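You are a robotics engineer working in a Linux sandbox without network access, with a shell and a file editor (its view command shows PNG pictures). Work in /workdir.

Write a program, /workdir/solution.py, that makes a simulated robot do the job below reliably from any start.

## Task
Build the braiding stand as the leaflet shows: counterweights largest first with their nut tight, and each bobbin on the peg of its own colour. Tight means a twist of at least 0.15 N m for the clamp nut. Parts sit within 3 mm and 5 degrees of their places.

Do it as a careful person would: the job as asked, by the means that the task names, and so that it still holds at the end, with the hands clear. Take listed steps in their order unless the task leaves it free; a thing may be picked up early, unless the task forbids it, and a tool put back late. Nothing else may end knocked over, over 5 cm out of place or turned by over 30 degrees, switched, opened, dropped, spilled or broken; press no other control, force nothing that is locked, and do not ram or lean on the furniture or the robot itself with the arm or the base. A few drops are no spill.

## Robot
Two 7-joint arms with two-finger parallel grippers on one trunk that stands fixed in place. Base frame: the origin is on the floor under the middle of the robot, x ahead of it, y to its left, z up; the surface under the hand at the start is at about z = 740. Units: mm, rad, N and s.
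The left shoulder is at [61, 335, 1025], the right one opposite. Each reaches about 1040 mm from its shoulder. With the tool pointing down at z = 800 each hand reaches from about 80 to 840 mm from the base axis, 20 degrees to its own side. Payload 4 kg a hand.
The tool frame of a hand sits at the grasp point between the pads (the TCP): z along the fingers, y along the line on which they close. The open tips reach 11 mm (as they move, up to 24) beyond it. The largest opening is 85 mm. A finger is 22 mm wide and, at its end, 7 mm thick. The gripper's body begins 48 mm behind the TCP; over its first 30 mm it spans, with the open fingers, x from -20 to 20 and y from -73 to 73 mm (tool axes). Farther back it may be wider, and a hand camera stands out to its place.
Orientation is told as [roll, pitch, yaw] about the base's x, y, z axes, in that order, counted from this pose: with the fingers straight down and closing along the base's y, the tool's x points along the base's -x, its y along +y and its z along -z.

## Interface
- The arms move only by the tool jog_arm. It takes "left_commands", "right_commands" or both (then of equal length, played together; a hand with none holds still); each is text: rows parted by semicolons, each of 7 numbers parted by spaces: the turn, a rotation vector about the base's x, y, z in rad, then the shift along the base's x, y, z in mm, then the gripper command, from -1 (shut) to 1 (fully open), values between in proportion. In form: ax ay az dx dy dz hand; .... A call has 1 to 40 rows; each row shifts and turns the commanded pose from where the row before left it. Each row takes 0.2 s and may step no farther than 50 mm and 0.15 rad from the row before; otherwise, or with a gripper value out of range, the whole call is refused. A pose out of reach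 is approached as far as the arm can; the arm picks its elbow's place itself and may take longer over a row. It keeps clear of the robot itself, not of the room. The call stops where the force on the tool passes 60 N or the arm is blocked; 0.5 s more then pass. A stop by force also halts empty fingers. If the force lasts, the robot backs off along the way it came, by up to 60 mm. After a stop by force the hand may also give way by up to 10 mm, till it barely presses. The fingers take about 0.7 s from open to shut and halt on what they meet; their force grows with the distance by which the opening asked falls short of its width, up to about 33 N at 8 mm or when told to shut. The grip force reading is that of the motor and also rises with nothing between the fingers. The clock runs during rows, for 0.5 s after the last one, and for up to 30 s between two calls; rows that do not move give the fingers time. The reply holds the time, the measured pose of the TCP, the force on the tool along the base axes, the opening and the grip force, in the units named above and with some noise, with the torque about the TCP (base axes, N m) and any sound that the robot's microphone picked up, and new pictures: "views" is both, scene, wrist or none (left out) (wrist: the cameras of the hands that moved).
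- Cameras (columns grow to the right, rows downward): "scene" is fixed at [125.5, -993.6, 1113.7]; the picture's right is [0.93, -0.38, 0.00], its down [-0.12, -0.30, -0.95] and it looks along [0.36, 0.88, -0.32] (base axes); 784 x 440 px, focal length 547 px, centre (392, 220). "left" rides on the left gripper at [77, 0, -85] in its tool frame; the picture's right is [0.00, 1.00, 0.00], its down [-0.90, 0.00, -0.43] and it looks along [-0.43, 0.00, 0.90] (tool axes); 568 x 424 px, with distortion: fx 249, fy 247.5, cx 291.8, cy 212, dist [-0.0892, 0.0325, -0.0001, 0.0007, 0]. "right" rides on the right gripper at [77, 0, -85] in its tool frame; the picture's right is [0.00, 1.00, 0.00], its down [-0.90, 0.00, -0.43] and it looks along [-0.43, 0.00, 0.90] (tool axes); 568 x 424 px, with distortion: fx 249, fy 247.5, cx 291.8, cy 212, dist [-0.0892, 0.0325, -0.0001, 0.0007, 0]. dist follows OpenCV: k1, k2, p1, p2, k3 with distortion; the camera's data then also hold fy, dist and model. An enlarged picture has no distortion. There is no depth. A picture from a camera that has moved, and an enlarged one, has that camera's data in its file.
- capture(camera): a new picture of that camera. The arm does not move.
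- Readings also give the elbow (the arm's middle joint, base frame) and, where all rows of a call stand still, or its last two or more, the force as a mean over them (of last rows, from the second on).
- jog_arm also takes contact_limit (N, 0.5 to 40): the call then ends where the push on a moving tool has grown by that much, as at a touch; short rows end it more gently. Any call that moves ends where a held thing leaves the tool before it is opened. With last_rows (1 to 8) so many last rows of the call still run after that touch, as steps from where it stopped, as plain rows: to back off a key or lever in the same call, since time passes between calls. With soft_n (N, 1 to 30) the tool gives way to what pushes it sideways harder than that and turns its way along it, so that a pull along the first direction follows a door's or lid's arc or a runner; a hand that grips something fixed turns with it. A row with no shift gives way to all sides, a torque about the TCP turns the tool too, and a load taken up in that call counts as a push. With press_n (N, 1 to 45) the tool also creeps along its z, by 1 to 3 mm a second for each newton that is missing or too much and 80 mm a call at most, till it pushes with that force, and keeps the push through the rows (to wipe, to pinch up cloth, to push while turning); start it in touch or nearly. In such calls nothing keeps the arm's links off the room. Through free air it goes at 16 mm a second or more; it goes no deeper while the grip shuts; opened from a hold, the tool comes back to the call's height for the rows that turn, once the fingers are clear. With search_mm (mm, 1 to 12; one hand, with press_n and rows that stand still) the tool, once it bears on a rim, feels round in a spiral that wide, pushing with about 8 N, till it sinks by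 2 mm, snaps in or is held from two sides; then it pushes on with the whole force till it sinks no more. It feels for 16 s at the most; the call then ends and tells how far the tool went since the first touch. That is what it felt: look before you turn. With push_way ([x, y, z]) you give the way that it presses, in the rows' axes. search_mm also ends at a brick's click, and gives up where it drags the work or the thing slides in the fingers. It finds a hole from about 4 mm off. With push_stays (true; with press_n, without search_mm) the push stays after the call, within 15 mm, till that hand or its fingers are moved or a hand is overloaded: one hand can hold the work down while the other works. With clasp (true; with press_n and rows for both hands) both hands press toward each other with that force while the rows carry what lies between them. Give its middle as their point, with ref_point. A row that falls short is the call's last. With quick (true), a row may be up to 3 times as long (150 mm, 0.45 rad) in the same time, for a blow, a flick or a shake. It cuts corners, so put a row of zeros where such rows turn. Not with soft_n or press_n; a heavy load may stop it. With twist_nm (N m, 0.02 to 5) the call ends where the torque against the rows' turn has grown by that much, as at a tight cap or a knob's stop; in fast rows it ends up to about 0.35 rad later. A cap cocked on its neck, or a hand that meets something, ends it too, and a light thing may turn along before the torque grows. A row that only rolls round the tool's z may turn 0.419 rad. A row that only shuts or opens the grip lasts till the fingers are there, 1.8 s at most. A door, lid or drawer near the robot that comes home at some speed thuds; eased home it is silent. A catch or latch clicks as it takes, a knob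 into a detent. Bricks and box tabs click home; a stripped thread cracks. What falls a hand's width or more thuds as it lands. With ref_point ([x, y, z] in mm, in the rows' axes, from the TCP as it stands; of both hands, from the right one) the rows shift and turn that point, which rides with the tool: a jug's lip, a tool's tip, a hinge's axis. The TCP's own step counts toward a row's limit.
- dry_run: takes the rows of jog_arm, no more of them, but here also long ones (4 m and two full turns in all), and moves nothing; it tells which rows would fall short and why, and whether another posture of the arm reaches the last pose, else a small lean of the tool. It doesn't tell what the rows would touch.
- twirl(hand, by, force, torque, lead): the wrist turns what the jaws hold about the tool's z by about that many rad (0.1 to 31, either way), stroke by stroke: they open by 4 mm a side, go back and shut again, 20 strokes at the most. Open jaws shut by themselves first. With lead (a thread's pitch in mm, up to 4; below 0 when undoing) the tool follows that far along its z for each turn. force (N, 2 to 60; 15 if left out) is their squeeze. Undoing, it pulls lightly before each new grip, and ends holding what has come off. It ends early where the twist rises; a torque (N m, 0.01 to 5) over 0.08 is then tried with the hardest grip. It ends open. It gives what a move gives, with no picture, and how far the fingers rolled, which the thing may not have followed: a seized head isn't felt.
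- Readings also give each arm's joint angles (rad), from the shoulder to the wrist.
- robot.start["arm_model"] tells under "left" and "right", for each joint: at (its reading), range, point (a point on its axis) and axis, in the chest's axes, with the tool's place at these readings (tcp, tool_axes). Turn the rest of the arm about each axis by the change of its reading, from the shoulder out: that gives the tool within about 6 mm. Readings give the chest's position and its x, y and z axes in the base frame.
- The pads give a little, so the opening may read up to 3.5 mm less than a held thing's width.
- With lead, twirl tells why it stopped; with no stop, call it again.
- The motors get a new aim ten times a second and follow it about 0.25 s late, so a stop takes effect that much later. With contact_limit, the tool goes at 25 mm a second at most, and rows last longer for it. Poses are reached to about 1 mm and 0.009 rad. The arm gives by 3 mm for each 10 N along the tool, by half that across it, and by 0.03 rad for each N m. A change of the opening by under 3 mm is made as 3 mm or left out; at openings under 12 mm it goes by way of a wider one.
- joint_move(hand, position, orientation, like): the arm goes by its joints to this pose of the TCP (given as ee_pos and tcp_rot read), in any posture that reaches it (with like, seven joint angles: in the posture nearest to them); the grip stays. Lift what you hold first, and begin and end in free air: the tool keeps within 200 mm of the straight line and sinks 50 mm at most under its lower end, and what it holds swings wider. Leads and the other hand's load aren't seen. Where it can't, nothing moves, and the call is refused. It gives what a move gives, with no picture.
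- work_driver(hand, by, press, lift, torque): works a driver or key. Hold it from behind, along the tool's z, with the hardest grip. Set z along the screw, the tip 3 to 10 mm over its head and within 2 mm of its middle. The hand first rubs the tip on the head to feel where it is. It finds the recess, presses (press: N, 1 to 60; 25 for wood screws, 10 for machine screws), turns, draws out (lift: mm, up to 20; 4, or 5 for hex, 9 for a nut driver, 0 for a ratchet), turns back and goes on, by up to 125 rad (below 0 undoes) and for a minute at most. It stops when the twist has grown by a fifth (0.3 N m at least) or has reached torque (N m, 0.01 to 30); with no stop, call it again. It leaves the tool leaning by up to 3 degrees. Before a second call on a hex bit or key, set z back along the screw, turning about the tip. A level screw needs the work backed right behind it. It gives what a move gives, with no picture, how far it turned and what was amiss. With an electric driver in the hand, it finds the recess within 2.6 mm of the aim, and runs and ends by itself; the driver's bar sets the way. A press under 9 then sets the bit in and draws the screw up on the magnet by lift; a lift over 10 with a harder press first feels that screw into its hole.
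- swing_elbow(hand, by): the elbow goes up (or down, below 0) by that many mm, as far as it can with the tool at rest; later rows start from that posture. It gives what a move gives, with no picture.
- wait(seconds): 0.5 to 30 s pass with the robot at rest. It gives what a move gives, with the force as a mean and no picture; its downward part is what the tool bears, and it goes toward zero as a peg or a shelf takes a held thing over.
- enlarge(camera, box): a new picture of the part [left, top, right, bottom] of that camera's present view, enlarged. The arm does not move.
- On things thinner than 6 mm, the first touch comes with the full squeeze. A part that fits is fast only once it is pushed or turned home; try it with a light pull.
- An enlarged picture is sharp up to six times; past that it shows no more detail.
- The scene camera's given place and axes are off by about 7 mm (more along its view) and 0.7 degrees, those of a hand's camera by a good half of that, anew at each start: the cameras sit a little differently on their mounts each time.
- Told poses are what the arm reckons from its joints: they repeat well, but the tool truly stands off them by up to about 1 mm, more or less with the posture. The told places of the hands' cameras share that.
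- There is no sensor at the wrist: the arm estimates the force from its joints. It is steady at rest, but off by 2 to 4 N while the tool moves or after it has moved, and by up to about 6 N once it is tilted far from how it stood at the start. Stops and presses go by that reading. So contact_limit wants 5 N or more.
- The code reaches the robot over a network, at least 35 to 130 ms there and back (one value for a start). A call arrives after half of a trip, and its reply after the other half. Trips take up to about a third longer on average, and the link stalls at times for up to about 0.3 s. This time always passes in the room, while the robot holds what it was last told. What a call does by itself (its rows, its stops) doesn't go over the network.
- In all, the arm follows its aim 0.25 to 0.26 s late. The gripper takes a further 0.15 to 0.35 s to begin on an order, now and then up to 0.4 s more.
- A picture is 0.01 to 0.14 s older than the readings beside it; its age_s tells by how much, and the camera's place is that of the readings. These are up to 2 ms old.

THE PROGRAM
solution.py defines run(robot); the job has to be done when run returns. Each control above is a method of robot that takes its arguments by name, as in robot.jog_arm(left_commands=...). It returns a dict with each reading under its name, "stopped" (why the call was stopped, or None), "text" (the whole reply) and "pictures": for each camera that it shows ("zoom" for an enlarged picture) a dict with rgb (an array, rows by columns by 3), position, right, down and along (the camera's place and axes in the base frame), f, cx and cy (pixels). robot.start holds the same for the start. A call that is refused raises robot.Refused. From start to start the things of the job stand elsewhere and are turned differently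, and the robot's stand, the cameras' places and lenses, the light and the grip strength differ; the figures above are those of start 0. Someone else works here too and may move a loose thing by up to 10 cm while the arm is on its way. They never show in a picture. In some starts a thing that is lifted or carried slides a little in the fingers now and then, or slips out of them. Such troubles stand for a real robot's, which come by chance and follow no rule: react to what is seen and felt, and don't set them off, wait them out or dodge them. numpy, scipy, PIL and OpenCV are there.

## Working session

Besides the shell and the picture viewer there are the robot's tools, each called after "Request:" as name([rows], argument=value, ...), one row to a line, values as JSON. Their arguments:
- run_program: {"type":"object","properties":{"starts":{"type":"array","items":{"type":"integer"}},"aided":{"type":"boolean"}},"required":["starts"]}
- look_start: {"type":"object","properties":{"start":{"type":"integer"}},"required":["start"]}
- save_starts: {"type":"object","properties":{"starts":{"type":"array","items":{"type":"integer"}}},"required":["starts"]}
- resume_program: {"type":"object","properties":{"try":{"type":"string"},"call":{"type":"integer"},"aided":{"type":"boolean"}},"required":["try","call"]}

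Start 0 reads:
t: 0.0
left_ee_pos: [531.9, 110.0, 1006.6]
left_tcp_rot: [0.0, 0.0, 0.002]
left_wrist_force: [0.0, 0.0, 0.0]
left_ft_torque: [0.0, 0.0, 0.0]
left_finger_gap: 85.1
left_grasp_force: 0.1
left_joint angles: [0.122, 0.604, -0.576, 1.246, 0.319, 1.382, 2.466]
left_elbow: [294.9, 308.0, 1372.8]
right_ee_pos: [450.5, -302.9, 1071.5]
right_tcp_rot: [0.002, 0.0, 0.002]
right_wrist_force: [0.0, 0.0, 0.0]
right_ft_torque: [0.0, 0.0, 0.0]
right_finger_gap: 85.1
right_grasp_force: 0.0
right_joint angles: [-0.815, 0.586, -1.497, 1.527, 0.583, 1.566, 2.471]
right_elbow: [208.0, -503.1, 1378.9]
chest position: [0.2, -0.0, 1024.8]
chest axes: [[1.0, 0.0004, 0.0], [-0.0004, 1.0, 0.0], [0.0, 0.0, 1.0]]
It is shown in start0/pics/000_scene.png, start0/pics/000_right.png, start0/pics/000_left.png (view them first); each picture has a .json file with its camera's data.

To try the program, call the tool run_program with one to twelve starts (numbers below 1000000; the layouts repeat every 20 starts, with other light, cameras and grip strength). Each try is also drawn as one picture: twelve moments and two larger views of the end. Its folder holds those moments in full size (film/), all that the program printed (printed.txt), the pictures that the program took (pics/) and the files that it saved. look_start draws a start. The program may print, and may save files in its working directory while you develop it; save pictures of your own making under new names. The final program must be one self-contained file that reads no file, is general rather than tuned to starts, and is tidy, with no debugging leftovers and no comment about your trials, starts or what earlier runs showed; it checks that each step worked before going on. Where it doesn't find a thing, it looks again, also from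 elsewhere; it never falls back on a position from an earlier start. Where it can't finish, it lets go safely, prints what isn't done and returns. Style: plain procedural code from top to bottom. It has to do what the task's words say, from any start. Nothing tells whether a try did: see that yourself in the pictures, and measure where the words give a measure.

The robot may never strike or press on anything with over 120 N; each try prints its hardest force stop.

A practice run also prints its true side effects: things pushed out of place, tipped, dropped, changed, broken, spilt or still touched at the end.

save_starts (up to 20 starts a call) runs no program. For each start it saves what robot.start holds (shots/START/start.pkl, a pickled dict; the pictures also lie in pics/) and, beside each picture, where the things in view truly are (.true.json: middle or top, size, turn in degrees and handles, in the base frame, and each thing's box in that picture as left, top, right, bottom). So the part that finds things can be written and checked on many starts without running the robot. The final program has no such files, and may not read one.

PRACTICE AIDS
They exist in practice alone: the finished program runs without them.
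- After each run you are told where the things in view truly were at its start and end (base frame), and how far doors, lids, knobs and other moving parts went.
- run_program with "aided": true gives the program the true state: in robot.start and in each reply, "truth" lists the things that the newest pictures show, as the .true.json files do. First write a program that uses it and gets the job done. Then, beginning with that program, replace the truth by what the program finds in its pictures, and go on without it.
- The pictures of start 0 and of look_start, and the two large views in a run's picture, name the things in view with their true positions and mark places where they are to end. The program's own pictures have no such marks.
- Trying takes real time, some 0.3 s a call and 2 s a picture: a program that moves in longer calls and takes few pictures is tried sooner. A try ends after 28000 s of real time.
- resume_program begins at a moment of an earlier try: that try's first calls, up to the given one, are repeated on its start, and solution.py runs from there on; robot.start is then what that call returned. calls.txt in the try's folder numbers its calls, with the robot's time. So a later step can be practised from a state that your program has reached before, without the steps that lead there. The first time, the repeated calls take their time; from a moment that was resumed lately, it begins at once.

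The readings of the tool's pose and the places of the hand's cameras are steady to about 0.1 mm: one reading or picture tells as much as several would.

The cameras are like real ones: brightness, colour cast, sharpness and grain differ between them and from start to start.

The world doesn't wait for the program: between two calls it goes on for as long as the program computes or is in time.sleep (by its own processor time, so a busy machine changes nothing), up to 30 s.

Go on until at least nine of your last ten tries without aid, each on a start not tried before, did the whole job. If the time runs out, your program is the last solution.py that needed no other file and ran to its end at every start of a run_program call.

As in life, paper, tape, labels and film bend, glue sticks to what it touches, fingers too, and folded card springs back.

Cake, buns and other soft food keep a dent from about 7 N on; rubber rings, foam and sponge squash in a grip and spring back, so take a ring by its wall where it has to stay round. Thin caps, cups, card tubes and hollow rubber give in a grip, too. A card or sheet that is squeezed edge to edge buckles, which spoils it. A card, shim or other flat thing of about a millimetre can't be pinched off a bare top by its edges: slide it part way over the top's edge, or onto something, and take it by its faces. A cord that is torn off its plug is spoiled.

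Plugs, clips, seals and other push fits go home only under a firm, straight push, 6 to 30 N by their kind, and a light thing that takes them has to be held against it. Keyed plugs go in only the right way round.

```bash
cd /workdir; ls -laR . | head -50; cat start0/pics/*.json; nproc; free -g; python3 -V
```

```text
.:
total 16
drwxr-xr-x  4 agent agent 4096 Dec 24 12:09 .
drwxr-xr-x 22 root  root  4096 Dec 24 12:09 ..
drwxr-xr-x  2 agent agent 4096 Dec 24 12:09 pics
drwxr-xr-x  3 agent agent 4096 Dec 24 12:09 start0

./pics:
total 8
drwxr-xr-x 2 agent agent 4096 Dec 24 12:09 .
drwxr-xr-x 4 agent agent 4096 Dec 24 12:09 ..

./start0:
total 12
drwxr-xr-x 3 agent agent 4096 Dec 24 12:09 .
drwxr-xr-x 4 agent agent 4096 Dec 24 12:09 ..
drwxr-xr-x 2 agent agent 4096 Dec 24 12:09 pics

./start0/pics:
total 1144
drwxr-xr-x 2 agent agent   4096 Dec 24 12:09 .
drwxr-xr-x 3 agent agent   4096 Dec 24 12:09 ..
-rw-r--r-- 1 agent agent    268 Jan  1  1970 000_left.json
-rw-r--r-- 1 agent agent 335506 Jan  1  1970 000_left.png
-rw-r--r-- 1 agent agent    274 Jan  1  1970 000_right.json
-rw-r--r-- 1 agent agent 316427 Jan  1  1970 000_right.png
-rw-r--r-- 1 agent agent    197 Jan  1  1970 000_scene.json
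-rw-r--r-- 1 agent agent 491820 Jan  1  1970 000_scene.png
{"position": [456.0, 109.8, 1091.2], "right": [-0.0004, 1.0, 0.0006], "down": [0.9028, 0.0001, 0.43], "along": [0.43, 0.0008, -0.9028], "f": 249.0, "cx": 291.8, "cy": 212.0, "fy": 247.5, "dist": [-0.0892, 0.0325, -0.0001, 0.0007, 0], "model": "radial", "age_s": 0.051}{"position": [373.8, -303.3, 1156.1], "right": [-0.0005, 1.0, 0.0016], "down": [0.9025, -0.0003, 0.4306], "along": [0.4306, 0.0017, -0.9025], "f": 249.0, "cx": 291.8, "cy": 212.0, "fy": 247.5, "dist": [-0.0892, 0.0325, -0.0001, 0.0007, 0], "model": "radial", "age_s": 0.042}{"position": [125.5, -993.6, 1113.7], "right": [0.9267, -0.3757, 0.0], "down": [-0.1197, -0.2952, -0.9479], "along": [0.3562, 0.8785, -0.3185], "f": 547.1, "cx": 392.0, "cy": 220.0, "age_s": 0.019}2
               total        used        free      shared  buff/cache   available
Mem:               3           0           3           0           0           3
Swap:              0           0           0
Python 3.13.15
```

View /workdir/start0/pics/000_scene.png

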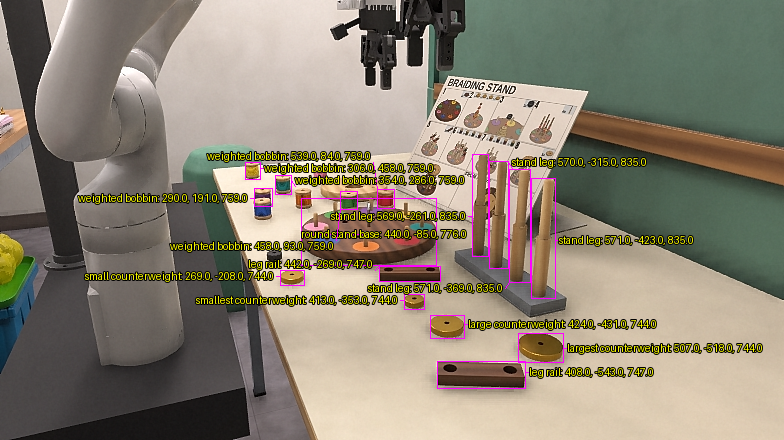

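View /workdir/start0/pics/000_left.png

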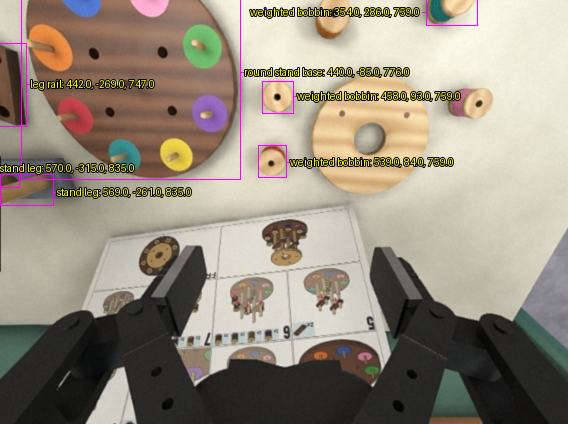

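View /workdir/start0/pics/000_right.png

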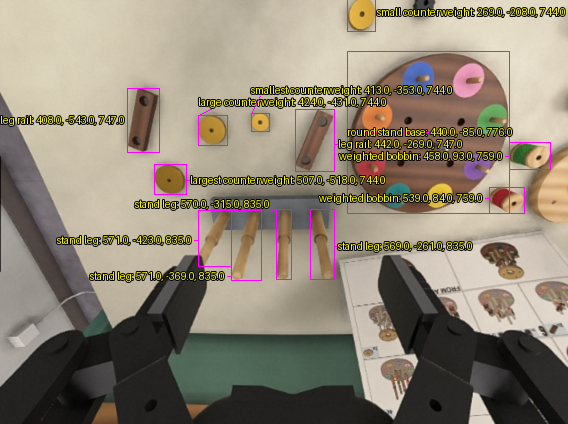

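Request:
save_starts(starts=[0,1,2,3,4,5,6,7,8,9,10,11,12,13,14,15,16,17,18,19])

```text
shots/0: start.pkl, pics/000_scene.true.json, pics/000_right.true.json, pics/000_left.true.json
shots/1: start.pkl, pics/000_scene.true.json, pics/000_right.true.json, pics/000_left.true.json
shots/2: start.pkl, pics/000_scene.true.json, pics/000_right.true.json, pics/000_left.true.json
shots/3: start.pkl, pics/000_scene.true.json, pics/000_right.true.json, pics/000_left.true.json
shots/4: start.pkl, pics/000_scene.true.json, pics/000_right.true.json, pics/000_left.true.json
shots/5: start.pkl, pics/000_scene.true.json, pics/000_right.true.json, pics/000_left.true.json
shots/6: start.pkl, pics/000_scene.true.json, pics/000_right.true.json, pics/000_left.true.json
shots/7: start.pkl, pics/000_scene.true.json, pics/000_right.true.json, pics/000_left.true.json
shots/8: start.pkl, pics/000_scene.true.json, pics/000_right.true.json, pics/000_left.true.json
shots/9: start.pkl, pics/000_scene.true.json, pics/000_right.true.json, pics/000_left.true.json
shots/10: start.pkl, pics/000_scene.true.json, pics/000_right.true.json, pics/000_left.true.json
shots/11: start.pkl, pics/000_scene.true.json, pics/000_right.true.json, pics/000_left.true.json
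shots/12: start.pkl, pics/000_scene.true.json, pics/000_right.true.json, pics/000_left.true.json
shots/13: start.pkl, pics/000_scene.true.json, pics/000_right.true.json, pics/000_left.true.json
shots/14: start.pkl, pics/000_scene.true.json, pics/000_right.true.json, pics/000_left.true.json
shots/15: start.pkl, pics/000_scene.true.json, pics/000_right.true.json, pics/000_left.true.json
shots/16: start.pkl, pics/000_scene.true.json, pics/000_right.true.json, pics/000_left.true.json
shots/17: start.pkl, pics/000_scene.true.json, pics/000_right.true.json, pics/000_left.true.json
shots/18: start.pkl, pics/000_scene.true.json, pics/000_right.true.json, pics/000_left.true.json
shots/19: start.pkl, pics/000_scene.true.json, pics/000_right.true.json, pics/000_left.true.json
```

```bash
cd /workdir; cat > solution.py <<'E'
import numpy as np
from PIL import Image
def run(robot):
    print({k:(v if k not in('pictures',) else list(v)) for k,v in robot.start.items()})
    r=robot.enlarge(camera='scene',box=[400,60,600,240])
    print(r['text'])
    r=robot.enlarge(camera='scene',box=[430,70,520,140])
    r=robot.enlarge(camera='scene',box=[500,80,590,150])
    r=robot.enlarge(camera='scene',box=[405,115,495,185])
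    r=robot.enlarge(camera='scene',box=[230,150,450,300])
    r=robot.enlarge(camera='left',box=[80,200,400,424])
    r=robot.enlarge(camera='left',box=[0,0,260,200])
    r=robot.enlarge(camera='left',box=[250,0,510,200])
    r=robot.enlarge(camera='right',box=[100,70,360,290])
E
```

```text
(no output)
```

Request:
run_program(starts=[0], aided=true)

```text
start 0: the program ran to its end; ended at 1 s after 9 calls; force stops 0; side effects: none; picture: runs/002_start0/film.png
truly, at the start (base frame, mm): round stand base middle [440.0, -85.0, 776.0], turned -90.0 degrees; largest counterweight middle [507.0, -518.0, 744.0], turned 157.0 degrees; large counterweight middle [424.0, -431.0, 744.0], turned 141.0 degrees; small counterweight middle [269.0, -208.0, 744.0], turned 11.0 degrees; smallest counterweight middle [413.0, -353.0, 744.0], turned 20.0 degrees; stand leg middle [569.0, -261.0, 835.0], turned -89.0 degrees; stand leg middle [570.0, -315.0, 835.0], turned -89.0 degrees; stand leg middle [571.0, -369.0, 835.0], turned -89.0 degrees; stand leg middle [571.0, -423.0, 835.0], turned -89.0 degrees; leg rail middle [442.0, -269.0, 747.0], turned -112.0 degrees; leg rail middle [408.0, -543.0, 747.0], turned 66.0 degrees; weighted bobbin middle [539.0, 84.0, 759.0], turned -15.0 degrees; weighted bobbin middle [354.0, 286.0, 759.0], turned -175.0 degrees; weighted bobbin middle [306.0, 458.0, 759.0], turned -111.0 degrees; weighted bobbin middle [290.0, 191.0, 759.0], turned 125.0 degrees; weighted bobbin middle [458.0, 93.0, 759.0], turned 58.0 degrees
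truly, at the end (base frame, mm): round stand base middle [440.0, -85.0, 776.0], turned -90.0 degrees; largest counterweight middle [507.0, -518.0, 744.0], turned 157.0 degrees; large counterweight middle [424.0, -431.0, 744.0], turned 141.0 degrees; small counterweight middle [269.0, -208.0, 744.0], turned 11.0 degrees; smallest counterweight middle [413.0, -353.0, 744.0], turned 20.0 degrees; stand leg middle [569.0, -261.0, 835.0], turned -89.0 degrees; stand leg middle [570.0, -315.0, 835.0], turned -89.0 degrees; stand leg middle [571.0, -369.0, 835.0], turned -89.0 degrees; stand leg middle [571.0, -423.0, 835.0], turned -89.0 degrees; leg rail middle [442.0, -269.0, 747.0], turned -112.0 degrees; leg rail middle [408.0, -543.0, 747.0], turned 66.0 degrees; weighted bobbin middle [539.0, 84.0, 759.0], turned -15.0 degrees; weighted bobbin middle [354.0, 286.0, 759.0], turned -175.0 degrees; weighted bobbin middle [306.0, 458.0, 759.0], turned -111.0 degrees; weighted bobbin middle [290.0, 191.0, 759.0], turned 125.0 degrees; weighted bobbin middle [458.0, 93.0, 759.0], turned 58.0 degrees
eg rail', 'centre': [408.0, -543.0, 747.0], 'size': [26.0, 94.0, 14.0], 'yaw': 66.0, 'tilt': 0, 'foot_top_z': [740.0, 754.0]}, {'name': 'weighted bobbin', 'centre': [539.0, 84.0, 759.0], 'size': [36.0, 36.0, 38.0], 'yaw': -15.0, 'tilt': 0, 'foot_top_z': [740.0, 778.0]}, {'name': 'weighted bobbin', 'centre': [354.0, 286.0, 759.0], 'size': [36.0, 36.0, 38.0], 'yaw': -175.0, 'tilt': 0, 'foot_top_z': [740.0, 778.0]}, {'name': 'weighted bobbin', 'centre': [306.0, 458.0, 759.0], 'size': [36.0, 36.0, 38.0], 'yaw': -111.0, 'tilt': 0, 'foot_top_z': [740.0, 778.0]}, {'name': 'weighted bobbin', 'centre': [290.0, 191.0, 759.0], 'size': [36.0, 36.0, 38.0], 'yaw': 125.0, 'tilt': 0, 'foot_top_z':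 [740.0, 778.0]}, {'name': 'weighted bobbin', 'centre': [458.0, 93.0, 759.0], 'size': [36.0, 36.0, 38.0], 'yaw': 58.0, 'tilt': 0, 'foot_top_z': [740.0, 778.0]}], 'pictures': ['scene', 'right', 'left'], 'arm_model': {'left': {'at': [0.12147, 0.60319, -0.57613, 1.24617, 0.31974, 1.3823, 2.4658], 'range': [[-3.05433, 3.05433], [-2.19911, 2.19911], [-3.05433, 3.05433], [0.03491, 2.53073], [-3.05433, 3.05433], [-2.04204, 2.04204], [-3.05433, 3.05433]], 'point': [[60.0, 330.0, -128.4], [60.7, 335.3, 0.0], [179.9, 327.2, 173.3], [294.9, 307.8, 348.5], [451.2, 174.9, 311.2], [532.3, 109.8, 291.3], [532.1, 109.7, 123.9]], 'axis': [[0.0, 0.0, -1.0], [0.1211, 0.9926, 0.0], [0.5631, -0.0687, 0.8235], [0.5469, 0.778, -0.309], [0.7668, -0.6137, -0.1881], [0.6249, 0.7807, -0.0003], [-0.0008, 0.0003, -1.0]], 'slides': [False, False, False, False, False, False, False], 'tcp': [532.0, 109.7, -18.2], 'tool_axes': [[-1.0, -0.0008, 0.0008], [-0.0008, 1.0, 0.0003], [-0.0008, 0.0003, -1.0]]}, 'right': {'at': [-0.81472, 0.58573, -1.49732, 1.52751, 0.58329, 1.56556, 2.47139], 'range': [[-3.05433, 3.05433], [-2.19911, 2.19911], [-3.05433, 3.05433], [0.03491, 2.53073], [-3.05433, 3.05433], [-2.04204, 2.04204], [-3.05433, 3.05433]], 'point': [[60.0, -330.0, -128.4], [56.1, -333.7, 0.0], [131.2, -422.7, 175.3], [207.7, -503.1, 354.1], [367.7, -369.4, 356.7], [450.5, -303.4, 356.2], [450.5, -303.0, 188.8]], 'axis': [[0.0, 0.0, 1.0], [0.7275, 0.6861, 0.0], [-0.3793, 0.4022, -0.8333], [-0.5167, 0.655, 0.5513], [-0.7832, -0.6217, 0.0045], [-0.6217, 0.7832, 0.0007], [-0.0001, -0.001, 1.0]], 'slides': [False, False, False, False, False, False, False], 'tcp': [450.5, -302.9, 46.7], 'tool_axes': [[-1.0, -0.0008, -0.0001], [-0.0008, 1.0, 0.001], [0.0001, 0.001, -1.0]]}}}
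2.44 times; it has an f, cx and cy of its own
```

```bash
cd /workdir; ls -R runs shots/0; cat runs/002_start0/calls.txt; head -c 6000 runs/002_start0/printed.txt; echo; cat shots/0/pics/000_scene.true.json
```

```text
runs:
002_start0

runs/002_start0:
calls.txt
film
film.png
pics
printed.txt
solution.py

runs/002_start0/film:
00_0s.png
01_0s.png
02_0s.png
03_0s.png
04_0s.png
05_0s.png
06_1s.png
07_1s.png
08_1s.png
09_1s.png
10_1s.png
11_1s.png

runs/002_start0/pics:
000_left.json
000_left.png
000_right.json
000_right.png
000_scene.json
000_scene.png
001_zoom.json
001_zoom.png
002_zoom.json
002_zoom.png
003_zoom.json
003_zoom.png
004_zoom.json
004_zoom.png
005_zoom.json
005_zoom.png
006_zoom.json
006_zoom.png
007_zoom.json
007_zoom.png
008_zoom.json
008_zoom.png
009_zoom.json
009_zoom.png

shots/0:
pics
start.pkl

shots/0/pics:
000_left.json
000_left.png
000_left.true.json
000_right.json
000_right.png
000_right.true.json
000_scene.json
000_scene.png
000_scene.true.json
1 0.1 s enlarge
2 0.1 s enlarge
3 0.2 s enlarge
4 0.3 s enlarge
5 0.4 s enlarge
6 0.4 s enlarge
7 0.5 s enlarge
8 0.6 s enlarge
9 0.6 s enlarge
{'stopped': None, 'text': 't: 0.0\nleft_ee_pos: [531.9, 110.0, 1006.6]\nleft_tcp_rot: [0.0, 0.0, 0.002]\nleft_wrist_force: [0.0, 0.0, 0.0]\nleft_ft_torque: [0.0, 0.0, 0.0]\nleft_finger_gap: 85.1\nleft_grasp_force: 0.1\nleft_joint angles: [0.122, 0.604, -0.576, 1.246, 0.319, 1.382, 2.466]\nleft_elbow: [294.9, 308.0, 1372.8]\nright_ee_pos: [450.5, -302.9, 1071.5]\nright_tcp_rot: [0.002, 0.0, 0.002]\nright_wrist_force: [0.0, 0.0, 0.0]\nright_ft_torque: [0.0, 0.0, 0.0]\nright_finger_gap: 85.1\nright_grasp_force: 0.0\nright_joint angles: [-0.815, 0.586, -1.497, 1.527, 0.583, 1.566, 2.471]\nright_elbow: [208.0, -503.1, 1378.9]\nchest position: [0.2, -0.0, 1024.8]\nchest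 axes: [[1.0, 0.0004, 0.0], [-0.0004, 1.0, 0.0], [0.0, 0.0, 1.0]]', 't': 0.0, 'left_ee_pos': [531.9, 110.0, 1006.6], 'left_tcp_rot': [0.0, 0.0, 0.002], 'left_wrist_force': [0.0, 0.0, 0.0], 'left_ft_torque': [0.0, 0.0, 0.0], 'left_finger_gap': 85.1, 'left_grasp_force': 0.1, 'left_joint angles': [0.122, 0.604, -0.576, 1.246, 0.319, 1.382, 2.466], 'left_elbow': [294.9, 308.0, 1372.8], 'right_ee_pos': [450.5, -302.9, 1071.5], 'right_tcp_rot': [0.002, 0.0, 0.002], 'right_wrist_force': [0.0, 0.0, 0.0], 'right_ft_torque': [0.0, 0.0, 0.0], 'right_finger_gap': 85.1, 'right_grasp_force': 0.0, 'right_joint angles': [-0.815, 0.586, -1.497, 1.527, 0.583, 1.566, 2.471], 'right_elbow': [208.0, -503.1, 1378.9], 'chest position': [0.2, -0.0, 1024.8], 'chest axes': [[1.0, 0.0004, 0.0], [-0.0004, 1.0, 0.0], [0.0, 0.0, 1.0]], 'truth': [{'name': 'round stand base', 'centre': [440.0, -85.0, 776.0], 'size': [250.0, 250.0, 72.0], 'yaw': -90.0, 'tilt': 0, 'foot_top_z': [740.0, 811.0]}, {'name': 'largest counterweight', 'centre': [507.0, -518.0, 744.0], 'size': [52.0, 52.0, 9.0], 'yaw': 157.0, 'tilt': 0, 'foot_top_z': [740.0, 749.0]}, {'name': 'large counterweight', 'centre': [424.0, -431.0, 744.0], 'size': [44.0, 44.0, 9.0], 'yaw': 141.0, 'tilt': 0, 'foot_top_z': [740.0, 749.0]}, {'name': 'small counterweight', 'centre': [269.0, -208.0, 744.0], 'size': [36.0, 36.0, 9.0], 'yaw': 11.0, 'tilt': 0, 'foot_top_z': [740.0, 749.0]}, {'name': 'smallest counterweight', 'centre': [413.0, -353.0, 744.0], 'size': [28.0, 28.0, 9.0], 'yaw': 20.0, 'tilt': 0, 'foot_top_z': [740.0, 749.0]}, {'name': 'stand leg', 'centre': [569.0, -261.0, 835.0], 'size': [20.0, 20.0, 180.0], 'yaw': -89.0, 'tilt': 0, 'foot_top_z': [745.0, 925.0]}, {'name': 'stand leg', 'centre': [570.0, -315.0, 835.0], 'size': [20.0, 20.0, 180.0],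 'yaw': -89.0, 'tilt': 0, 'foot_top_z': [745.0, 925.0]}, {'name': 'stand leg', 'centre': [571.0, -369.0, 835.0], 'size': [20.0, 20.0, 180.0], 'yaw': -89.0, 'tilt': 0, 'foot_top_z': [745.0, 925.0]}, {'name': 'stand leg', 'centre': [571.0, -423.0, 835.0], 'size': [20.0, 20.0, 180.0], 'yaw': -89.0, 'tilt': 0, 'foot_top_z': [745.0, 925.0]}, {'name': 'leg rail', 'centre': [442.0, -269.0, 747.0], 'size': [26.0, 94.0, 14.0], 'yaw': -112.0, 'tilt': 0, 'foot_top_z': [740.0, 754.0]}, {'name': 'leg rail', 'centre': [408.0, -543.0, 747.0], 'size': [26.0, 94.0, 14.0], 'yaw': 66.0, 'tilt': 0, 'foot_top_z': [740.0, 754.0]}, {'name': 'weighted bobbin', 'centre': [539.0, 84.0, 759.0], 'size': [36.0, 36.0, 38.0], 'yaw': -15.0, 'tilt': 0, 'foot_top_z': [740.0, 778.0]}, {'name': 'weighted bobbin', 'centre': [354.0, 286.0, 759.0], 'size': [36.0, 36.0, 38.0], 'yaw': -175.0, 'tilt': 0, 'foot_top_z': [740.0, 778.0]}, {'name': 'weighted bobbin', 'centre': [306.0, 458.0, 759.0], 'size': [36.0, 36.0, 38.0], 'yaw': -111.0, 'tilt': 0, 'foot_top_z': [740.0, 778.0]}, {'name': 'weighted bobbin', 'centre': [290.0, 191.0, 759.0], 'size': [36.0, 36.0, 38.0], 'yaw': 125.0, 'tilt': 0, 'foot_top_z': [740.0, 778.0]}, {'name': 'weighted bobbin', 'centre': [458.0, 93.0, 759.0], 'size': [36.0, 36.0, 38.0], 'yaw': 58.0, 'tilt': 0, 'foot_top_z': [740.0, 778.0]}], 'pictures': ['scene', 'right', 'left'], 'arm_model': {'left': {'at': [0.12147, 0.60319, -0.57613, 1.24617, 0.31974, 1.3823, 2.4658], 'range': [[-3.05433, 3.05433], [-2.19911, 2.19911], [-3.05433, 3.05433], [0.03491, 2.53073], [-3.05433, 3.05433], [-2.04204, 2.04204], [-3.05433, 3.05433]], 'point': [[60.0, 330.0, -128.4], [60.7, 335.3, 0.0], [179.9, 327.2, 173.3], [294.9, 307.8, 348.5], [451.2, 174.9, 311.2], [532.3, 109.8, 291.3], [532.1, 109.7, 123.9]],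 'axis': [[0.0, 0.0, -1.0], [0.1211, 0.9926, 0.0], [0.5631, -0.0687, 0.8235], [0.5469, 0.778, -0.309], [0.7668, -0.6137, -0.1881], [0.6249, 0.7807, -0.0003], [-0.0008, 0.0003, -1.0]], 'slides': [False, False, False, False, False, False, False], 'tcp': [532.0, 109.7, -18.2], 'tool_axes': [[-1.0, -0.0008, 0.0008], [-0.0008, 1.0, 0.0003], [-0.0008, 0.0003, -1.0]]}, 'right': {'at': [-0.81472, 0.58573, -1.49732, 1.52751, 0.58329, 1.56556, 2.47139], 'range': [[-3.05433, 3.05433], [-2.19911, 2.19911], [-3.05433, 3.05433], [0.03491, 2.53073], [-3.05433, 3.05433], [-2.04204, 2.04204], [-3.05433, 3.05433]], 'point': [[60.0, -330.0, -128.4], [56.1, -333.7, 0.0], [131.2, -422.7, 175.3], [207.7, -503.1, 354.1], [367.7, -369.4, 356.7], [450.5, -303.4, 356.2], [450.5, -303.0, 188.8]], 'axis': [[0.0, 0.0, 1.0], [0.7275, 0.6861, 0.0], [-0.3793, 0.4022, -0.8333], [-0.5167, 0.655, 0.5513], [-0.7832, -0.6217, 0.0045], [-0.6217, 0.7832, 0.0007], [-0.0001, -0.001, 1.0]], 'slides': [False, False, False, False, False, False, False], 'tcp': [450.5, -302.9, 46.7], 'tool_axes': [[-1.0, -0.0008, -0.0001], [-0.0008, 1.0, 0.001], [0.0001, 0.001, -1.0]]}}}
2.44 times; it has an f, cx and cy of its own

{"time_s": 0.0, "things": [{"name": "round stand base", "centre": [440.0, -85.0, 776.0], "size": [250.0, 250.0, 72.0], "yaw": -90.0, "tilt": 0, "foot_top_z": [740.0, 811.0], "box": [301, 198, 436, 265]}, {"name": "largest counterweight", "centre": [507.0, -518.0, 744.0], "size": [52.0, 52.0, 9.0], "yaw": 157.0, "tilt": 0, "foot_top_z": [740.0, 749.0], "box": [518, 333, 563, 362]}, {"name": "large counterweight", "centre": [424.0, -431.0, 744.0], "size": [44.0, 44.0, 9.0], "yaw": 141.0, "tilt": 0, "foot_top_z": [740.0, 749.0], "box": [430, 315, 464, 338]}, {"name": "small counterweight", "centre": [269.0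, -208.0, 744.0], "size": [36.0, 36.0, 9.0], "yaw": 11.0, "tilt": 0, "foot_top_z": [740.0, 749.0], "box": [280, 270, 304, 285]}, {"name": "smallest counterweight", "centre": [413.0, -353.0, 744.0], "size": [28.0, 28.0, 9.0], "yaw": 20.0, "tilt": 0, "foot_top_z": [740.0, 749.0], "box": [404, 294, 424, 309]}, {"name": "stand leg", "centre": [569.0, -261.0, 835.0], "size": [20.0, 20.0, 180.0], "yaw": -89.0, "tilt": 0, "foot_top_z": [745.0, 925.0], "box": [472, 154, 488, 256]}, {"name": "stand leg", "centre": [570.0, -315.0, 835.0], "size": [20.0, 20.0, 180.0], "yaw": -89.0, "tilt": 0, "foot_top_z": [745.0, 925.0], "box": [489, 161, 508, 268]}, {"name": "stand leg", "centre": [571.0, -369.0, 835.0], "size": [20.0, 20.0, 180.0], "yaw": -89.0, "tilt": 0, "foot_top_z": [745.0, 925.0], "box": [509, 169, 530, 282]}, {"name": "stand leg", "centre": [571.0, -423.0, 835.0], "size": [20.0, 20.0, 180.0], "yaw": -89.0, "tilt": 0, "foot_top_z": [745.0, 925.0], "box": [531, 178, 555, 298]}, {"name": "leg rail", "centre": [442.0, -269.0, 747.0], "size": [26.0, 94.0, 14.0], "yaw": -112.0, "tilt": 0, "foot_top_z": [740.0, 754.0], "box": [379, 266, 440, 281]}, {"name": "leg rail", "centre": [408.0, -543.0, 747.0], "size": [26.0, 94.0, 14.0], "yaw": 66.0, "tilt": 0, "foot_top_z": [740.0, 754.0], "box": [437, 361, 525, 388]}, {"name": "weighted bobbin", "centre": [539.0, 84.0, 759.0], "size": [36.0, 36.0, 38.0], "yaw": -15.0, "tilt": 0, "foot_top_z": [740.0, 778.0], "box": [377, 189, 394, 208]}, {"name": "weighted bobbin", "centre": [354.0, 286.0, 759.0], "size": [36.0, 36.0, 38.0], "yaw": -175.0, "tilt": 0, "foot_top_z": [740.0, 778.0], "box": [275, 175, 291, 194]}, {"name": "weighted bobbin", "centre": [306.0, 458.0, 759.0], "size": [36.0, 36.0, 38.0], "yaw": -111.0, "tilt": 0, "foot_top_z":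 [740.0, 778.0], "box": [245, 162, 260, 179]}, {"name": "weighted bobbin", "centre": [290.0, 191.0, 759.0], "size": [36.0, 36.0, 38.0], "yaw": 125.0, "tilt": 0, "foot_top_z": [740.0, 778.0], "box": [254, 188, 272, 206]}, {"name": "weighted bobbin", "centre": [458.0, 93.0, 759.0], "size": [36.0, 36.0, 38.0], "yaw": 58.0, "tilt": 0, "foot_top_z": [740.0, 778.0], "box": [340, 191, 357, 209]}]}
```

View /workdir/runs/002_start0/pics/001_zoom.png

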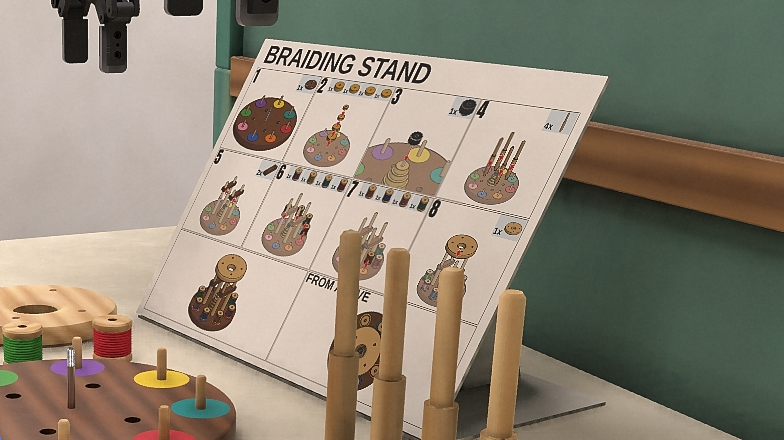

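View /workdir/runs/002_start0/pics/005_zoom.png

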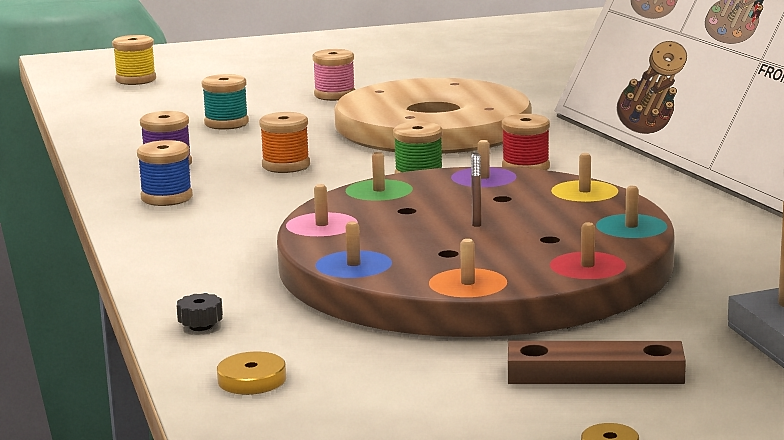

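View /workdir/runs/002_start0/pics/007_zoom.png

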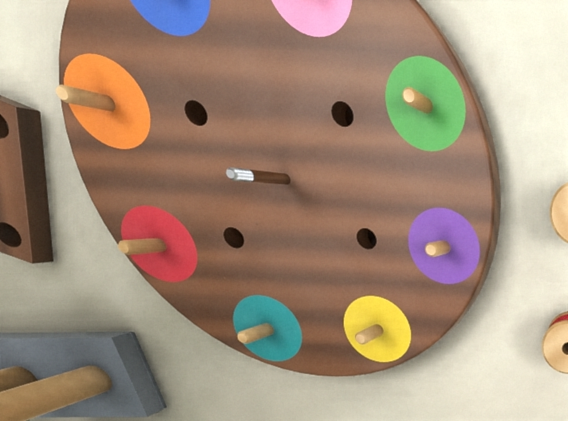

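View /workdir/runs/002_start0/film.png

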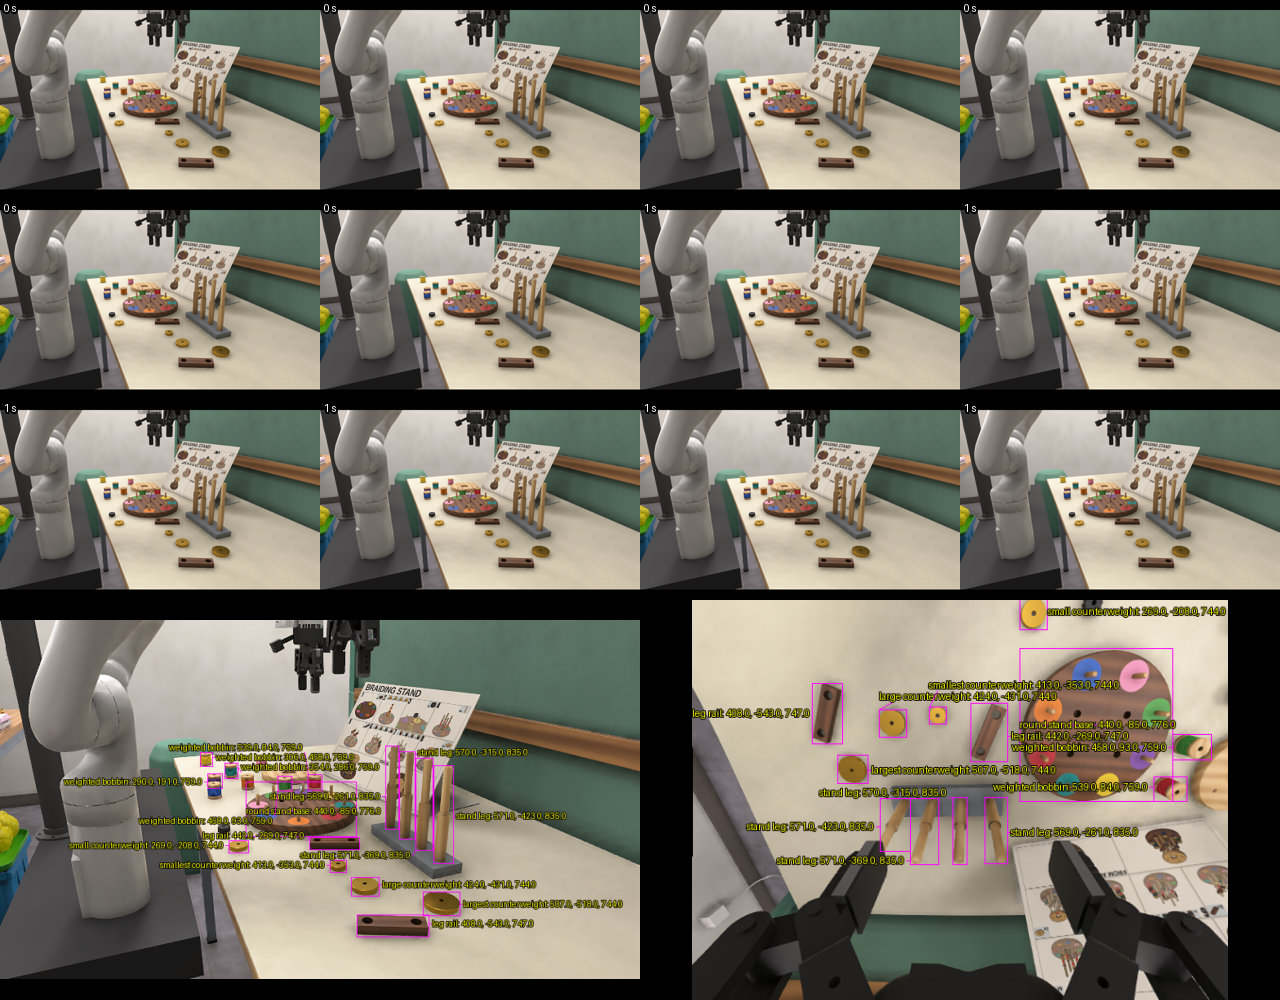

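```bash
cd /workdir; cat > /tmp/mont.py <<'E'
import pickle, numpy as np, json
from PIL import Image, ImageDraw
ims=[]
for s in range(20):
    d=pickle.load(open(f'shots/{s}/start.pkl','rb'))
    im=Image.fromarray(d['pictures']['scene']['rgb']); ImageDraw.Draw(im).text((5,5),str(s),fill=(255,0,0))
    ims.append(im)
    print(s,d['left_ee_pos'],d['right_ee_pos'],d['chest position'],d['chest axes'][0],np.round(d['pictures']['scene']['position']),d['pictures']['left']['f'],d['pictures']['left']['rgb'].shape)
for k in range(4):
    M=Image.new('RGB',(784*2,440*3))
    for i,im in enumerate(ims[k*6:k*6+6]): M.paste(im,((i%2)*784,(i//2)*440))
    M.save(f'/tmp/m{k}.png')
for s in range(20):
    T={}
    for c in ('scene','left','right'):
        for t in json.load(open(f'shots/{s}/pics/000_{c}.true.json'))['things']:
            T[(t['name'],tuple(t['centre']))]=t
    print(s,'; '.join(f"{n.replace('counterweight','cw').replace('weighted ','')} {[int(x) for x in c]} {t['yaw']:.0f}" for (n,c),t in T.items()))
print(d.keys(), d['pictures']['left'].keys())
E
python3 /tmp/mont.py
```

```text
0 [531.9, 110.0, 1006.6] [450.5, -302.9, 1071.5] [0.2, -0.0, 1024.8] [1.0, 0.0004, 0.0] [ 126. -994. 1114.] 249.0 (424, 568, 3)
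1 [445.6, 110.5, 1065.9] [464.8, -282.3, 1093.5] [0.0, -0.2, 1024.8] [1.0, 0.0004, 0.0] [ 169.  956. 1256.] 249.0 (424, 568, 3)
2 [374.9, 24.6, 1028.4] [447.4, -308.7, 1086.1] [-0.1, -0.0, 1024.6] [1.0, 0.0004, 0.0] [ 227.  -47. 2214.] 249.0 (424, 568, 3)
3 [449.5, 97.6, 1030.6] [422.6, -341.8, 1064.0] [-0.1, -0.2, 1024.8] [1.0, 0.0004, 0.0] [ 239. -882. 1536.] 249.0 (424, 568, 3)
4 [515.2, 175.2, 1029.4] [442.0, -316.3, 1049.4] [-0.0, 0.1, 1024.9] [1.0, 0.0004, 0.0] [ 276.  -55. 1902.] 249.0 (424, 568, 3)
5 [525.1, 139.2, 1028.3] [489.7, -235.6, 1047.9] [-0.1, -0.0, 1024.8] [1.0, 0.0004, 0.0] [  24.  -80. 1884.] 249.0 (424, 568, 3)
6 [543.0, 320.1, 991.6] [424.9, -175.8, 1075.0] [-0.1, 0.1, 1024.9] [1.0, 0.0004, 0.0] [  55.  170. 1843.] 249.0 (424, 568, 3)
7 [373.6, 44.2, 1025.6] [445.9, -386.9, 1093.6] [0.0, 0.0, 1024.8] [1.0, 0.0, 0.0] [ -482. -1160.  2011.] 249.0 (424, 568, 3)
8 [433.9, 154.3, 1066.1] [452.9, -301.2, 1038.3] [0.1, 0.0, 1024.6] [1.0, 0.0004, 0.0] [ 274.   -0. 1895.] 249.0 (424, 568, 3)
9 [472.8, 268.1, 1007.2] [437.0, -143.3, 1087.7] [0.1, -0.1, 1024.7] [1.0, 0.0004, 0.0] [  92.  -71. 1873.] 249.0 (424, 568, 3)
10 [528.0, 128.1, 1024.9] [502.6, -207.8, 1024.1] [0.1, 0.2, 1024.8] [1.0, 0.0004, 0.0] [ 226. -294. 2255.] 249.0 (424, 568, 3)
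11 [376.1, 5.1, 1046.6] [440.0, -319.2, 1069.6] [0.0, 0.0, 1024.9] [1.0, 0.0004, 0.0] [  97. -222. 1860.] 249.0 (424, 568, 3)
12 [448.9, 100.5, 1083.3] [475.0, -264.8, 1085.6] [-0.1, -0.2, 1024.7] [1.0, 0.0004, 0.0] [ -23.  -93. 1880.] 249.0 (424, 568, 3)
13 [434.2, 151.7, 1086.1] [481.9, -251.1, 1021.3] [-0.0, -0.0, 1024.8] [1.0, 0.0004, 0.0] [ 145.   20. 1868.] 249.0 (424, 568, 3)
14 [454.1, 73.9, 1035.1] [442.6, -314.9, 1089.9] [-0.1, -0.1, 1024.8] [1.0, 0.0004, 0.0] [ 141.  -71. 1846.] 249.0 (424, 568, 3)
15 [440.8, 129.9, 1054.3] [462.6, -286.0, 1094.3] [0.1, 0.2, 1025.0] [1.0, 0.0004, 0.0] [  80. -138. 1844.] 249.0 (424, 568, 3)
16 [423.2, 180.3, 1087.4] [509.8, -189.6, 1030.9] [-0.0, 0.1, 1024.6] [1.0, 0.0, 0.0] [ 381.  198. 1865.] 249.0 (424, 568, 3)
17 [457.1, 293.8, 1070.9] [442.4, -125.5, 1072.0] [-0.2, 0.2, 1024.8] [1.0, 0.0004, 0.0] [-276. -766. 2263.] 249.0 (424, 568, 3)
18 [417.4, 192.6, 1079.3] [428.8, -165.8, 1056.0] [0.1, -0.1, 1024.8] [1.0, 0.0, 0.0] [  93.  446. 2220.] 249.0 (424, 568, 3)
19 [528.1, 129.5, 1031.3] [489.2, -238.6, 1005.1] [0.0, 0.1, 1024.8] [1.0, 0.0004, 0.0] [ 295.  440. 1836.] 249.0 (424, 568, 3)
0 round stand base [440, -85, 776] -90; largest cw [507, -518, 744] 157; large cw [424, -431, 744] 141; small cw [269, -208, 744] 11; smallest cw [413, -353, 744] 20; stand leg [569, -261, 835] -89; stand leg [570, -315, 835] -89; stand leg [571, -369, 835] -89; stand leg [571, -423, 835] -89; leg rail [442, -269, 747] -112; leg rail [408, -543, 747] 66; bobbin [539, 84, 759] -15; bobbin [354, 286, 759] -175; bobbin [306, 458, 759] -111; bobbin [290, 191, 759] 125; bobbin [458, 93, 759] 58
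1 round stand base [480, -31, 776] -88; largest cw [376, -220, 744] 46; large cw [440, -496, 744] 10; small cw [409, -308, 744] 79; smallest cw [307, -293, 744] 32; stand leg [573, -215, 835] -89; stand leg [574, -269, 835] -89; stand leg [574, -323, 835] -89; stand leg [575, -377, 835] -89; leg rail [567, -511, 747] 45; leg rail [351, -385, 747] 122; bobbin [321, 147, 759] -56; bobbin [301, 428, 759] 175; bobbin [300, 213, 759] -37; bobbin [400, 482, 759] -108; bobbin [399, 394, 759] 159
2 round stand base [582, -93, 776] -88; largest cw [459, -279, 744] 34; large cw [553, -274, 744] 122; small cw [448, -445, 744] -101; smallest cw [631, -268, 744] 41; stand leg [739, -273, 835] -92; stand leg [737, -327, 835] -92; stand leg [736, -381, 835] -92; stand leg [734, -435, 835] -92; leg rail [528, -555, 747] -32; leg rail [599, -354, 747] -109; bobbin [748, 11, 759] 174; bobbin [494, 183, 759] 41; bobbin [668, 341, 759] 155; bobbin [564, 100, 759] 66; bobbin [555, 340, 759] -173
3 round stand base [524, -96, 776] -91; largest cw [541, -505, 744] -178; large cw [351, -450, 744] 156; small cw [409, -280, 744] -20; smallest cw [423, -396, 744] 54; stand leg [639, -290, 835] -72; stand leg [656, -341, 835] -72; stand leg [672, -392, 835] -72; stand leg [689, -444, 835] -72; leg rail [422, -546, 747] -99; leg rail [521, -349, 747] 94; bobbin [699, -13, 759] 4; bobbin [370, 341, 759] -1; bobbin [320, 208, 759] -148; bobbin [538, 183, 759] 33; bobbin [452, 96, 759] -63
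4 round stand base [498, -55, 776] 176; largest cw [399, -350, 744] 170; large cw [419, -505, 744] 75; small cw [403, -260, 744] 85; smallest cw [356, -443, 744] 88; stand leg [695, -131, 835] -88; stand leg [697, -185, 835] -88; stand leg [698, -239, 835] -88; stand leg [700, -293, 835] -88; leg rail [522, -479, 747] -63; leg rail [589, -296, 747] -170; bobbin [439, 168, 759] 142; bobbin [466, 294, 759] 7; bobbin [480, 477, 759] 96; bobbin [604, 423, 759] -64; bobbin [508, 129, 759] 19
5 round stand base [483, -4, 776] -167; largest cw [319, -274, 744] -121; large cw [470, -287, 744] -58; small cw [356, -421, 744] -175; smallest cw [385, -520, 744] 24; stand leg [562, -207, 835] -94; stand leg [558, -260, 835] -94; stand leg [554, -314, 835] -94; stand leg [550, -368, 835] -94; leg rail [489, -474, 747] -137; leg rail [348, -194, 747] -99; bobbin [346, 339, 759] -72; bobbin [391, 504, 759] 146; bobbin [403, 410, 759] 47; bobbin [308, 457, 759] -131; bobbin [257, 184, 759] -178
6 round stand base [533, 70, 776] -93; largest cw [544, -180, 744] 15; large cw [378, -384, 744] 35; small cw [398, -184, 744] 101; smallest cw [396, -111, 744] -91; stand leg [647, -111, 835] -91; stand leg [646, -164, 835] -91; stand leg [645, -218, 835] -91; stand leg [643, -272, 835] -91; leg rail [409, -273, 747] 93; leg rail [633, -354, 747] -74; bobbin [502, 585, 759] -122; bobbin [360, 401, 759] -175; bobbin [530, 471, 759] -59; bobbin [340, 84, 759] -172; bobbin [474, 353, 759] 152
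7 round stand base [496, -86, 776] -90; largest cw [484, -447, 744] 146; large cw [318, -425, 744] -12; small cw [327, -236, 744] 46; smallest cw [331, -334, 744] -96; stand leg [634, -299, 835] -94; stand leg [631, -353, 835] -94; stand leg [627, -407, 835] -94; stand leg [624, -461, 835] -94; leg rail [478, -544, 747] 51; leg rail [437, -301, 747] 66; bobbin [354, 122, 759] 134; bobbin [323, 35, 759] -87; bobbin [326, 191, 759] 141; bobbin [382, 293, 759] 3; bobbin [388, 371, 759] -154
8 round stand base [540, -85, 776] -90; largest cw [522, -485, 744] -5; large cw [566, -400, 744] -106; small cw [409, -525, 744] 57; smallest cw [740, -295, 744] -131; stand leg [660, -299, 835] -91; stand leg [659, -353, 835] -91; stand leg [657, -407, 835] -91; stand leg [656, -461, 835] -91; leg rail [415, -284, 747] -96; leg rail [400, -391, 747] -112; bobbin [471, 81, 759] 176; bobbin [461, 151, 759] 167; bobbin [435, 310, 759] -155; bobbin [516, 353, 759] 58; bobbin [398, 204, 759] -58
9 round stand base [506, 82, 776] -89; largest cw [639, -333, 744] -117; large cw [441, -335, 744] 40; small cw [519, -368, 744] 111; smallest cw [462, -105, 744] -24; stand leg [621, -91, 835] -82; stand leg [628, -145, 835] -82; stand leg [636, -198, 835] -82; stand leg [643, -252, 835] -82; leg rail [478, -251, 747] -70; leg rail [314, 15, 747] -164; bobbin [429, 356, 759] 91; bobbin [366, 259, 759] 146; bobbin [429, 532, 759] 19; bobbin [347, 521, 759] -146; bobbin [607, 572, 759] 49
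10 round stand base [679, -16, 776] -84; largest cw [557, -536, 744] -52; large cw [467, -189, 744] -155; small cw [571, -437, 744] -39; smallest cw [512, -355, 744] -129; stand leg [712, -272, 835] -92; stand leg [710, -326, 835] -92; stand leg [708, -380, 835] -92; stand leg [707, -434, 835] -92; leg rail [586, -339, 747] -4; leg rail [639, -226, 747] -6; bobbin [500, 298, 759] -121; bobbin [525, 234, 759] -110; bobbin [479, 129, 759] -35; bobbin [566, 294, 759] -87; bobbin [687, 443, 759] -77
11 round stand base [479, -57, 776] -82; largest cw [256, -68, 744] -2; large cw [271, -158, 744] -65; small cw [378, -288, 744] 35; smallest cw [253, -338, 744] 51; stand leg [596, -292, 835] -111; stand leg [576, -342, 835] -111; stand leg [556, -392, 835] -111; stand leg [536, -443, 835] -111; leg rail [316, -536, 747] -73; leg rail [373, -379, 747] 118; bobbin [492, 272, 759] 16; bobbin [482, 133, 759] -138; bobbin [295, 76, 759] 160; bobbin [413, 435, 759] -32; bobbin [288, 438, 759] 139
12 round stand base [438, -40, 776] -92; largest cw [468, -264, 744] -89; large cw [315, -293, 744] 48; small cw [307, -421, 744] -84; smallest cw [482, -330, 744] 150; stand leg [555, -215, 835] -87; stand leg [558, -269, 835] -87; stand leg [561, -323, 835] -87; stand leg [564, -376, 835] -87; leg rail [442, -509, 747] -98; leg rail [584, -473, 747] 163; bobbin [326, 210, 759] -14; bobbin [371, 303, 759] 158; bobbin [578, 409, 759] -170; bobbin [331, 377, 759] 39; bobbin [264, 157, 759] -29
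13 round stand base [545, 51, 776] -92; largest cw [492, -125, 744] 17; large cw [411, -142, 744] -123; small cw [354, -61, 744] 18; smallest cw [777, -276, 744] 14; stand leg [650, -154, 835] -90; stand leg [650, -208, 835] -90; stand leg [650, -262, 835] -90; stand leg [650, -316, 835] -90; leg rail [372, -249, 747] -9; leg rail [475, -368, 747] 81; bobbin [735, 104, 759] -10; bobbin [349, 118, 759] 51; bobbin [415, 566, 759] 132; bobbin [494, 424, 759] -38; bobbin [428, 412, 759] -167
14 round stand base [540, 15, 776] -90; largest cw [554, -372, 744] 108; large cw [569, -231, 744] 87; small cw [404, -389, 744] -161; smallest cw [468, -314, 744] -177; stand leg [645, -205, 835] -86; stand leg [649, -259, 835] -86; stand leg [653, -313, 835] -86; stand leg [656, -367, 835] -86; leg rail [442, -206, 747] -8; leg rail [365, -117, 747] -168; bobbin [507, 402, 759] -90; bobbin [346, 241, 759] -57; bobbin [392, 382, 759] -3; bobbin [354, 464, 759] 31; bobbin [503, 529, 759] -3
15 round stand base [516, -28, 776] -87; largest cw [417, -417, 744] -36; large cw [428, -235, 744] 28; small cw [343, -151, 744] -158; smallest cw [527, -449, 744] -23; stand leg [651, -279, 835] -81; stand leg [659, -333, 835] -81; stand leg [667, -386, 835] -81; stand leg [675, -440, 835] -81; leg rail [516, -527, 747] -74; leg rail [563, -324, 747] -163; bobbin [578, 149, 759] -157; bobbin [390, 164, 759] 153; bobbin [474, 455, 759] -69; bobbin [508, 175, 759] -99; bobbin [617, 396, 759] 130
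16 round stand base [615, 85, 776] -178; largest cw [544, -272, 744] 18; large cw [409, -116, 744] 110; small cw [617, -343, 744] -99; smallest cw [601, -94, 744] -106; stand leg [743, -139, 835] -107; stand leg [727, -191, 835] -107; stand leg [712, -243, 835] -107; stand leg [697, -294, 835] -107; leg rail [453, -304, 747] -30; leg rail [531, -158, 747] 9; bobbin [770, 291, 759] 105; bobbin [450, 130, 759] -92; bobbin [387, 316, 759] 119; bobbin [437, 456, 759] 44; bobbin [548, 551, 759] -92
17 round stand base [563, 82, 776] -81; largest cw [442, -116, 744] 159; large cw [370, -243, 744] -54; small cw [357, -360, 744] -45; smallest cw [428, -391, 744] -24; stand leg [665, -112, 835] -94; stand leg [661, -166, 835] -94; stand leg [658, -220, 835] -94; stand leg [654, -274, 835] -94; leg rail [467, -227, 747] 57; leg rail [554, -332, 747] 69; bobbin [453, 416, 759] 56; bobbin [415, 522, 759] 136; bobbin [478, 264, 759] 66; bobbin [351, 470, 759] 101; bobbin [375, 239, 759] -87
18 round stand base [475, 87, 776] -90; largest cw [383, -438, 744] -14; large cw [400, -293, 744] 168; small cw [726, -252, 744] 53; smallest cw [550, -392, 744] -54; stand leg [593, -90, 835] -92; stand leg [591, -144, 835] -92; stand leg [590, -198, 835] -92; stand leg [588, -252, 835] -92; leg rail [437, -163, 747] -75; leg rail [324, -178, 747] 74; bobbin [455, 326, 759] -162; bobbin [602, 277, 759] 66; bobbin [386, 286, 759] 125; bobbin [465, 388, 759] 88; bobbin [356, 647, 759] 9
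19 round stand base [546, 53, 776] -86; largest cw [344, -358, 744] 107; large cw [353, -141, 744] -51; small cw [531, -274, 744] -64; smallest cw [416, -367, 744] 52; stand leg [626, -167, 835] -64; stand leg [649, -216, 835] -64; stand leg [673, -264, 835] -64; stand leg [697, -313, 835] -64; leg rail [425, -276, 747] -69; leg rail [477, -187, 747] -64; bobbin [738, 171, 759] -67; bobbin [486, 223, 759] -80; bobbin [493, 288, 759] -71; bobbin [414, 352, 759] 3; bobbin [501, 480, 759] 106
dict_keys(['stopped', 'text', 't', 'left_ee_pos', 'left_tcp_rot', 'left_wrist_force', 'left_ft_torque', 'left_finger_gap', 'left_grasp_force', 'left_joint angles', 'left_elbow', 'right_ee_pos', 'right_tcp_rot', 'right_wrist_force', 'right_ft_torque', 'right_finger_gap', 'right_grasp_force', 'right_joint angles', 'right_elbow', 'chest position', 'chest axes', 'pictures', 'arm_model']) dict_keys(['position', 'right', 'down', 'along', 'f', 'cx', 'cy', 'fy', 'dist', 'model', 'age_s', 'rgb'])
```

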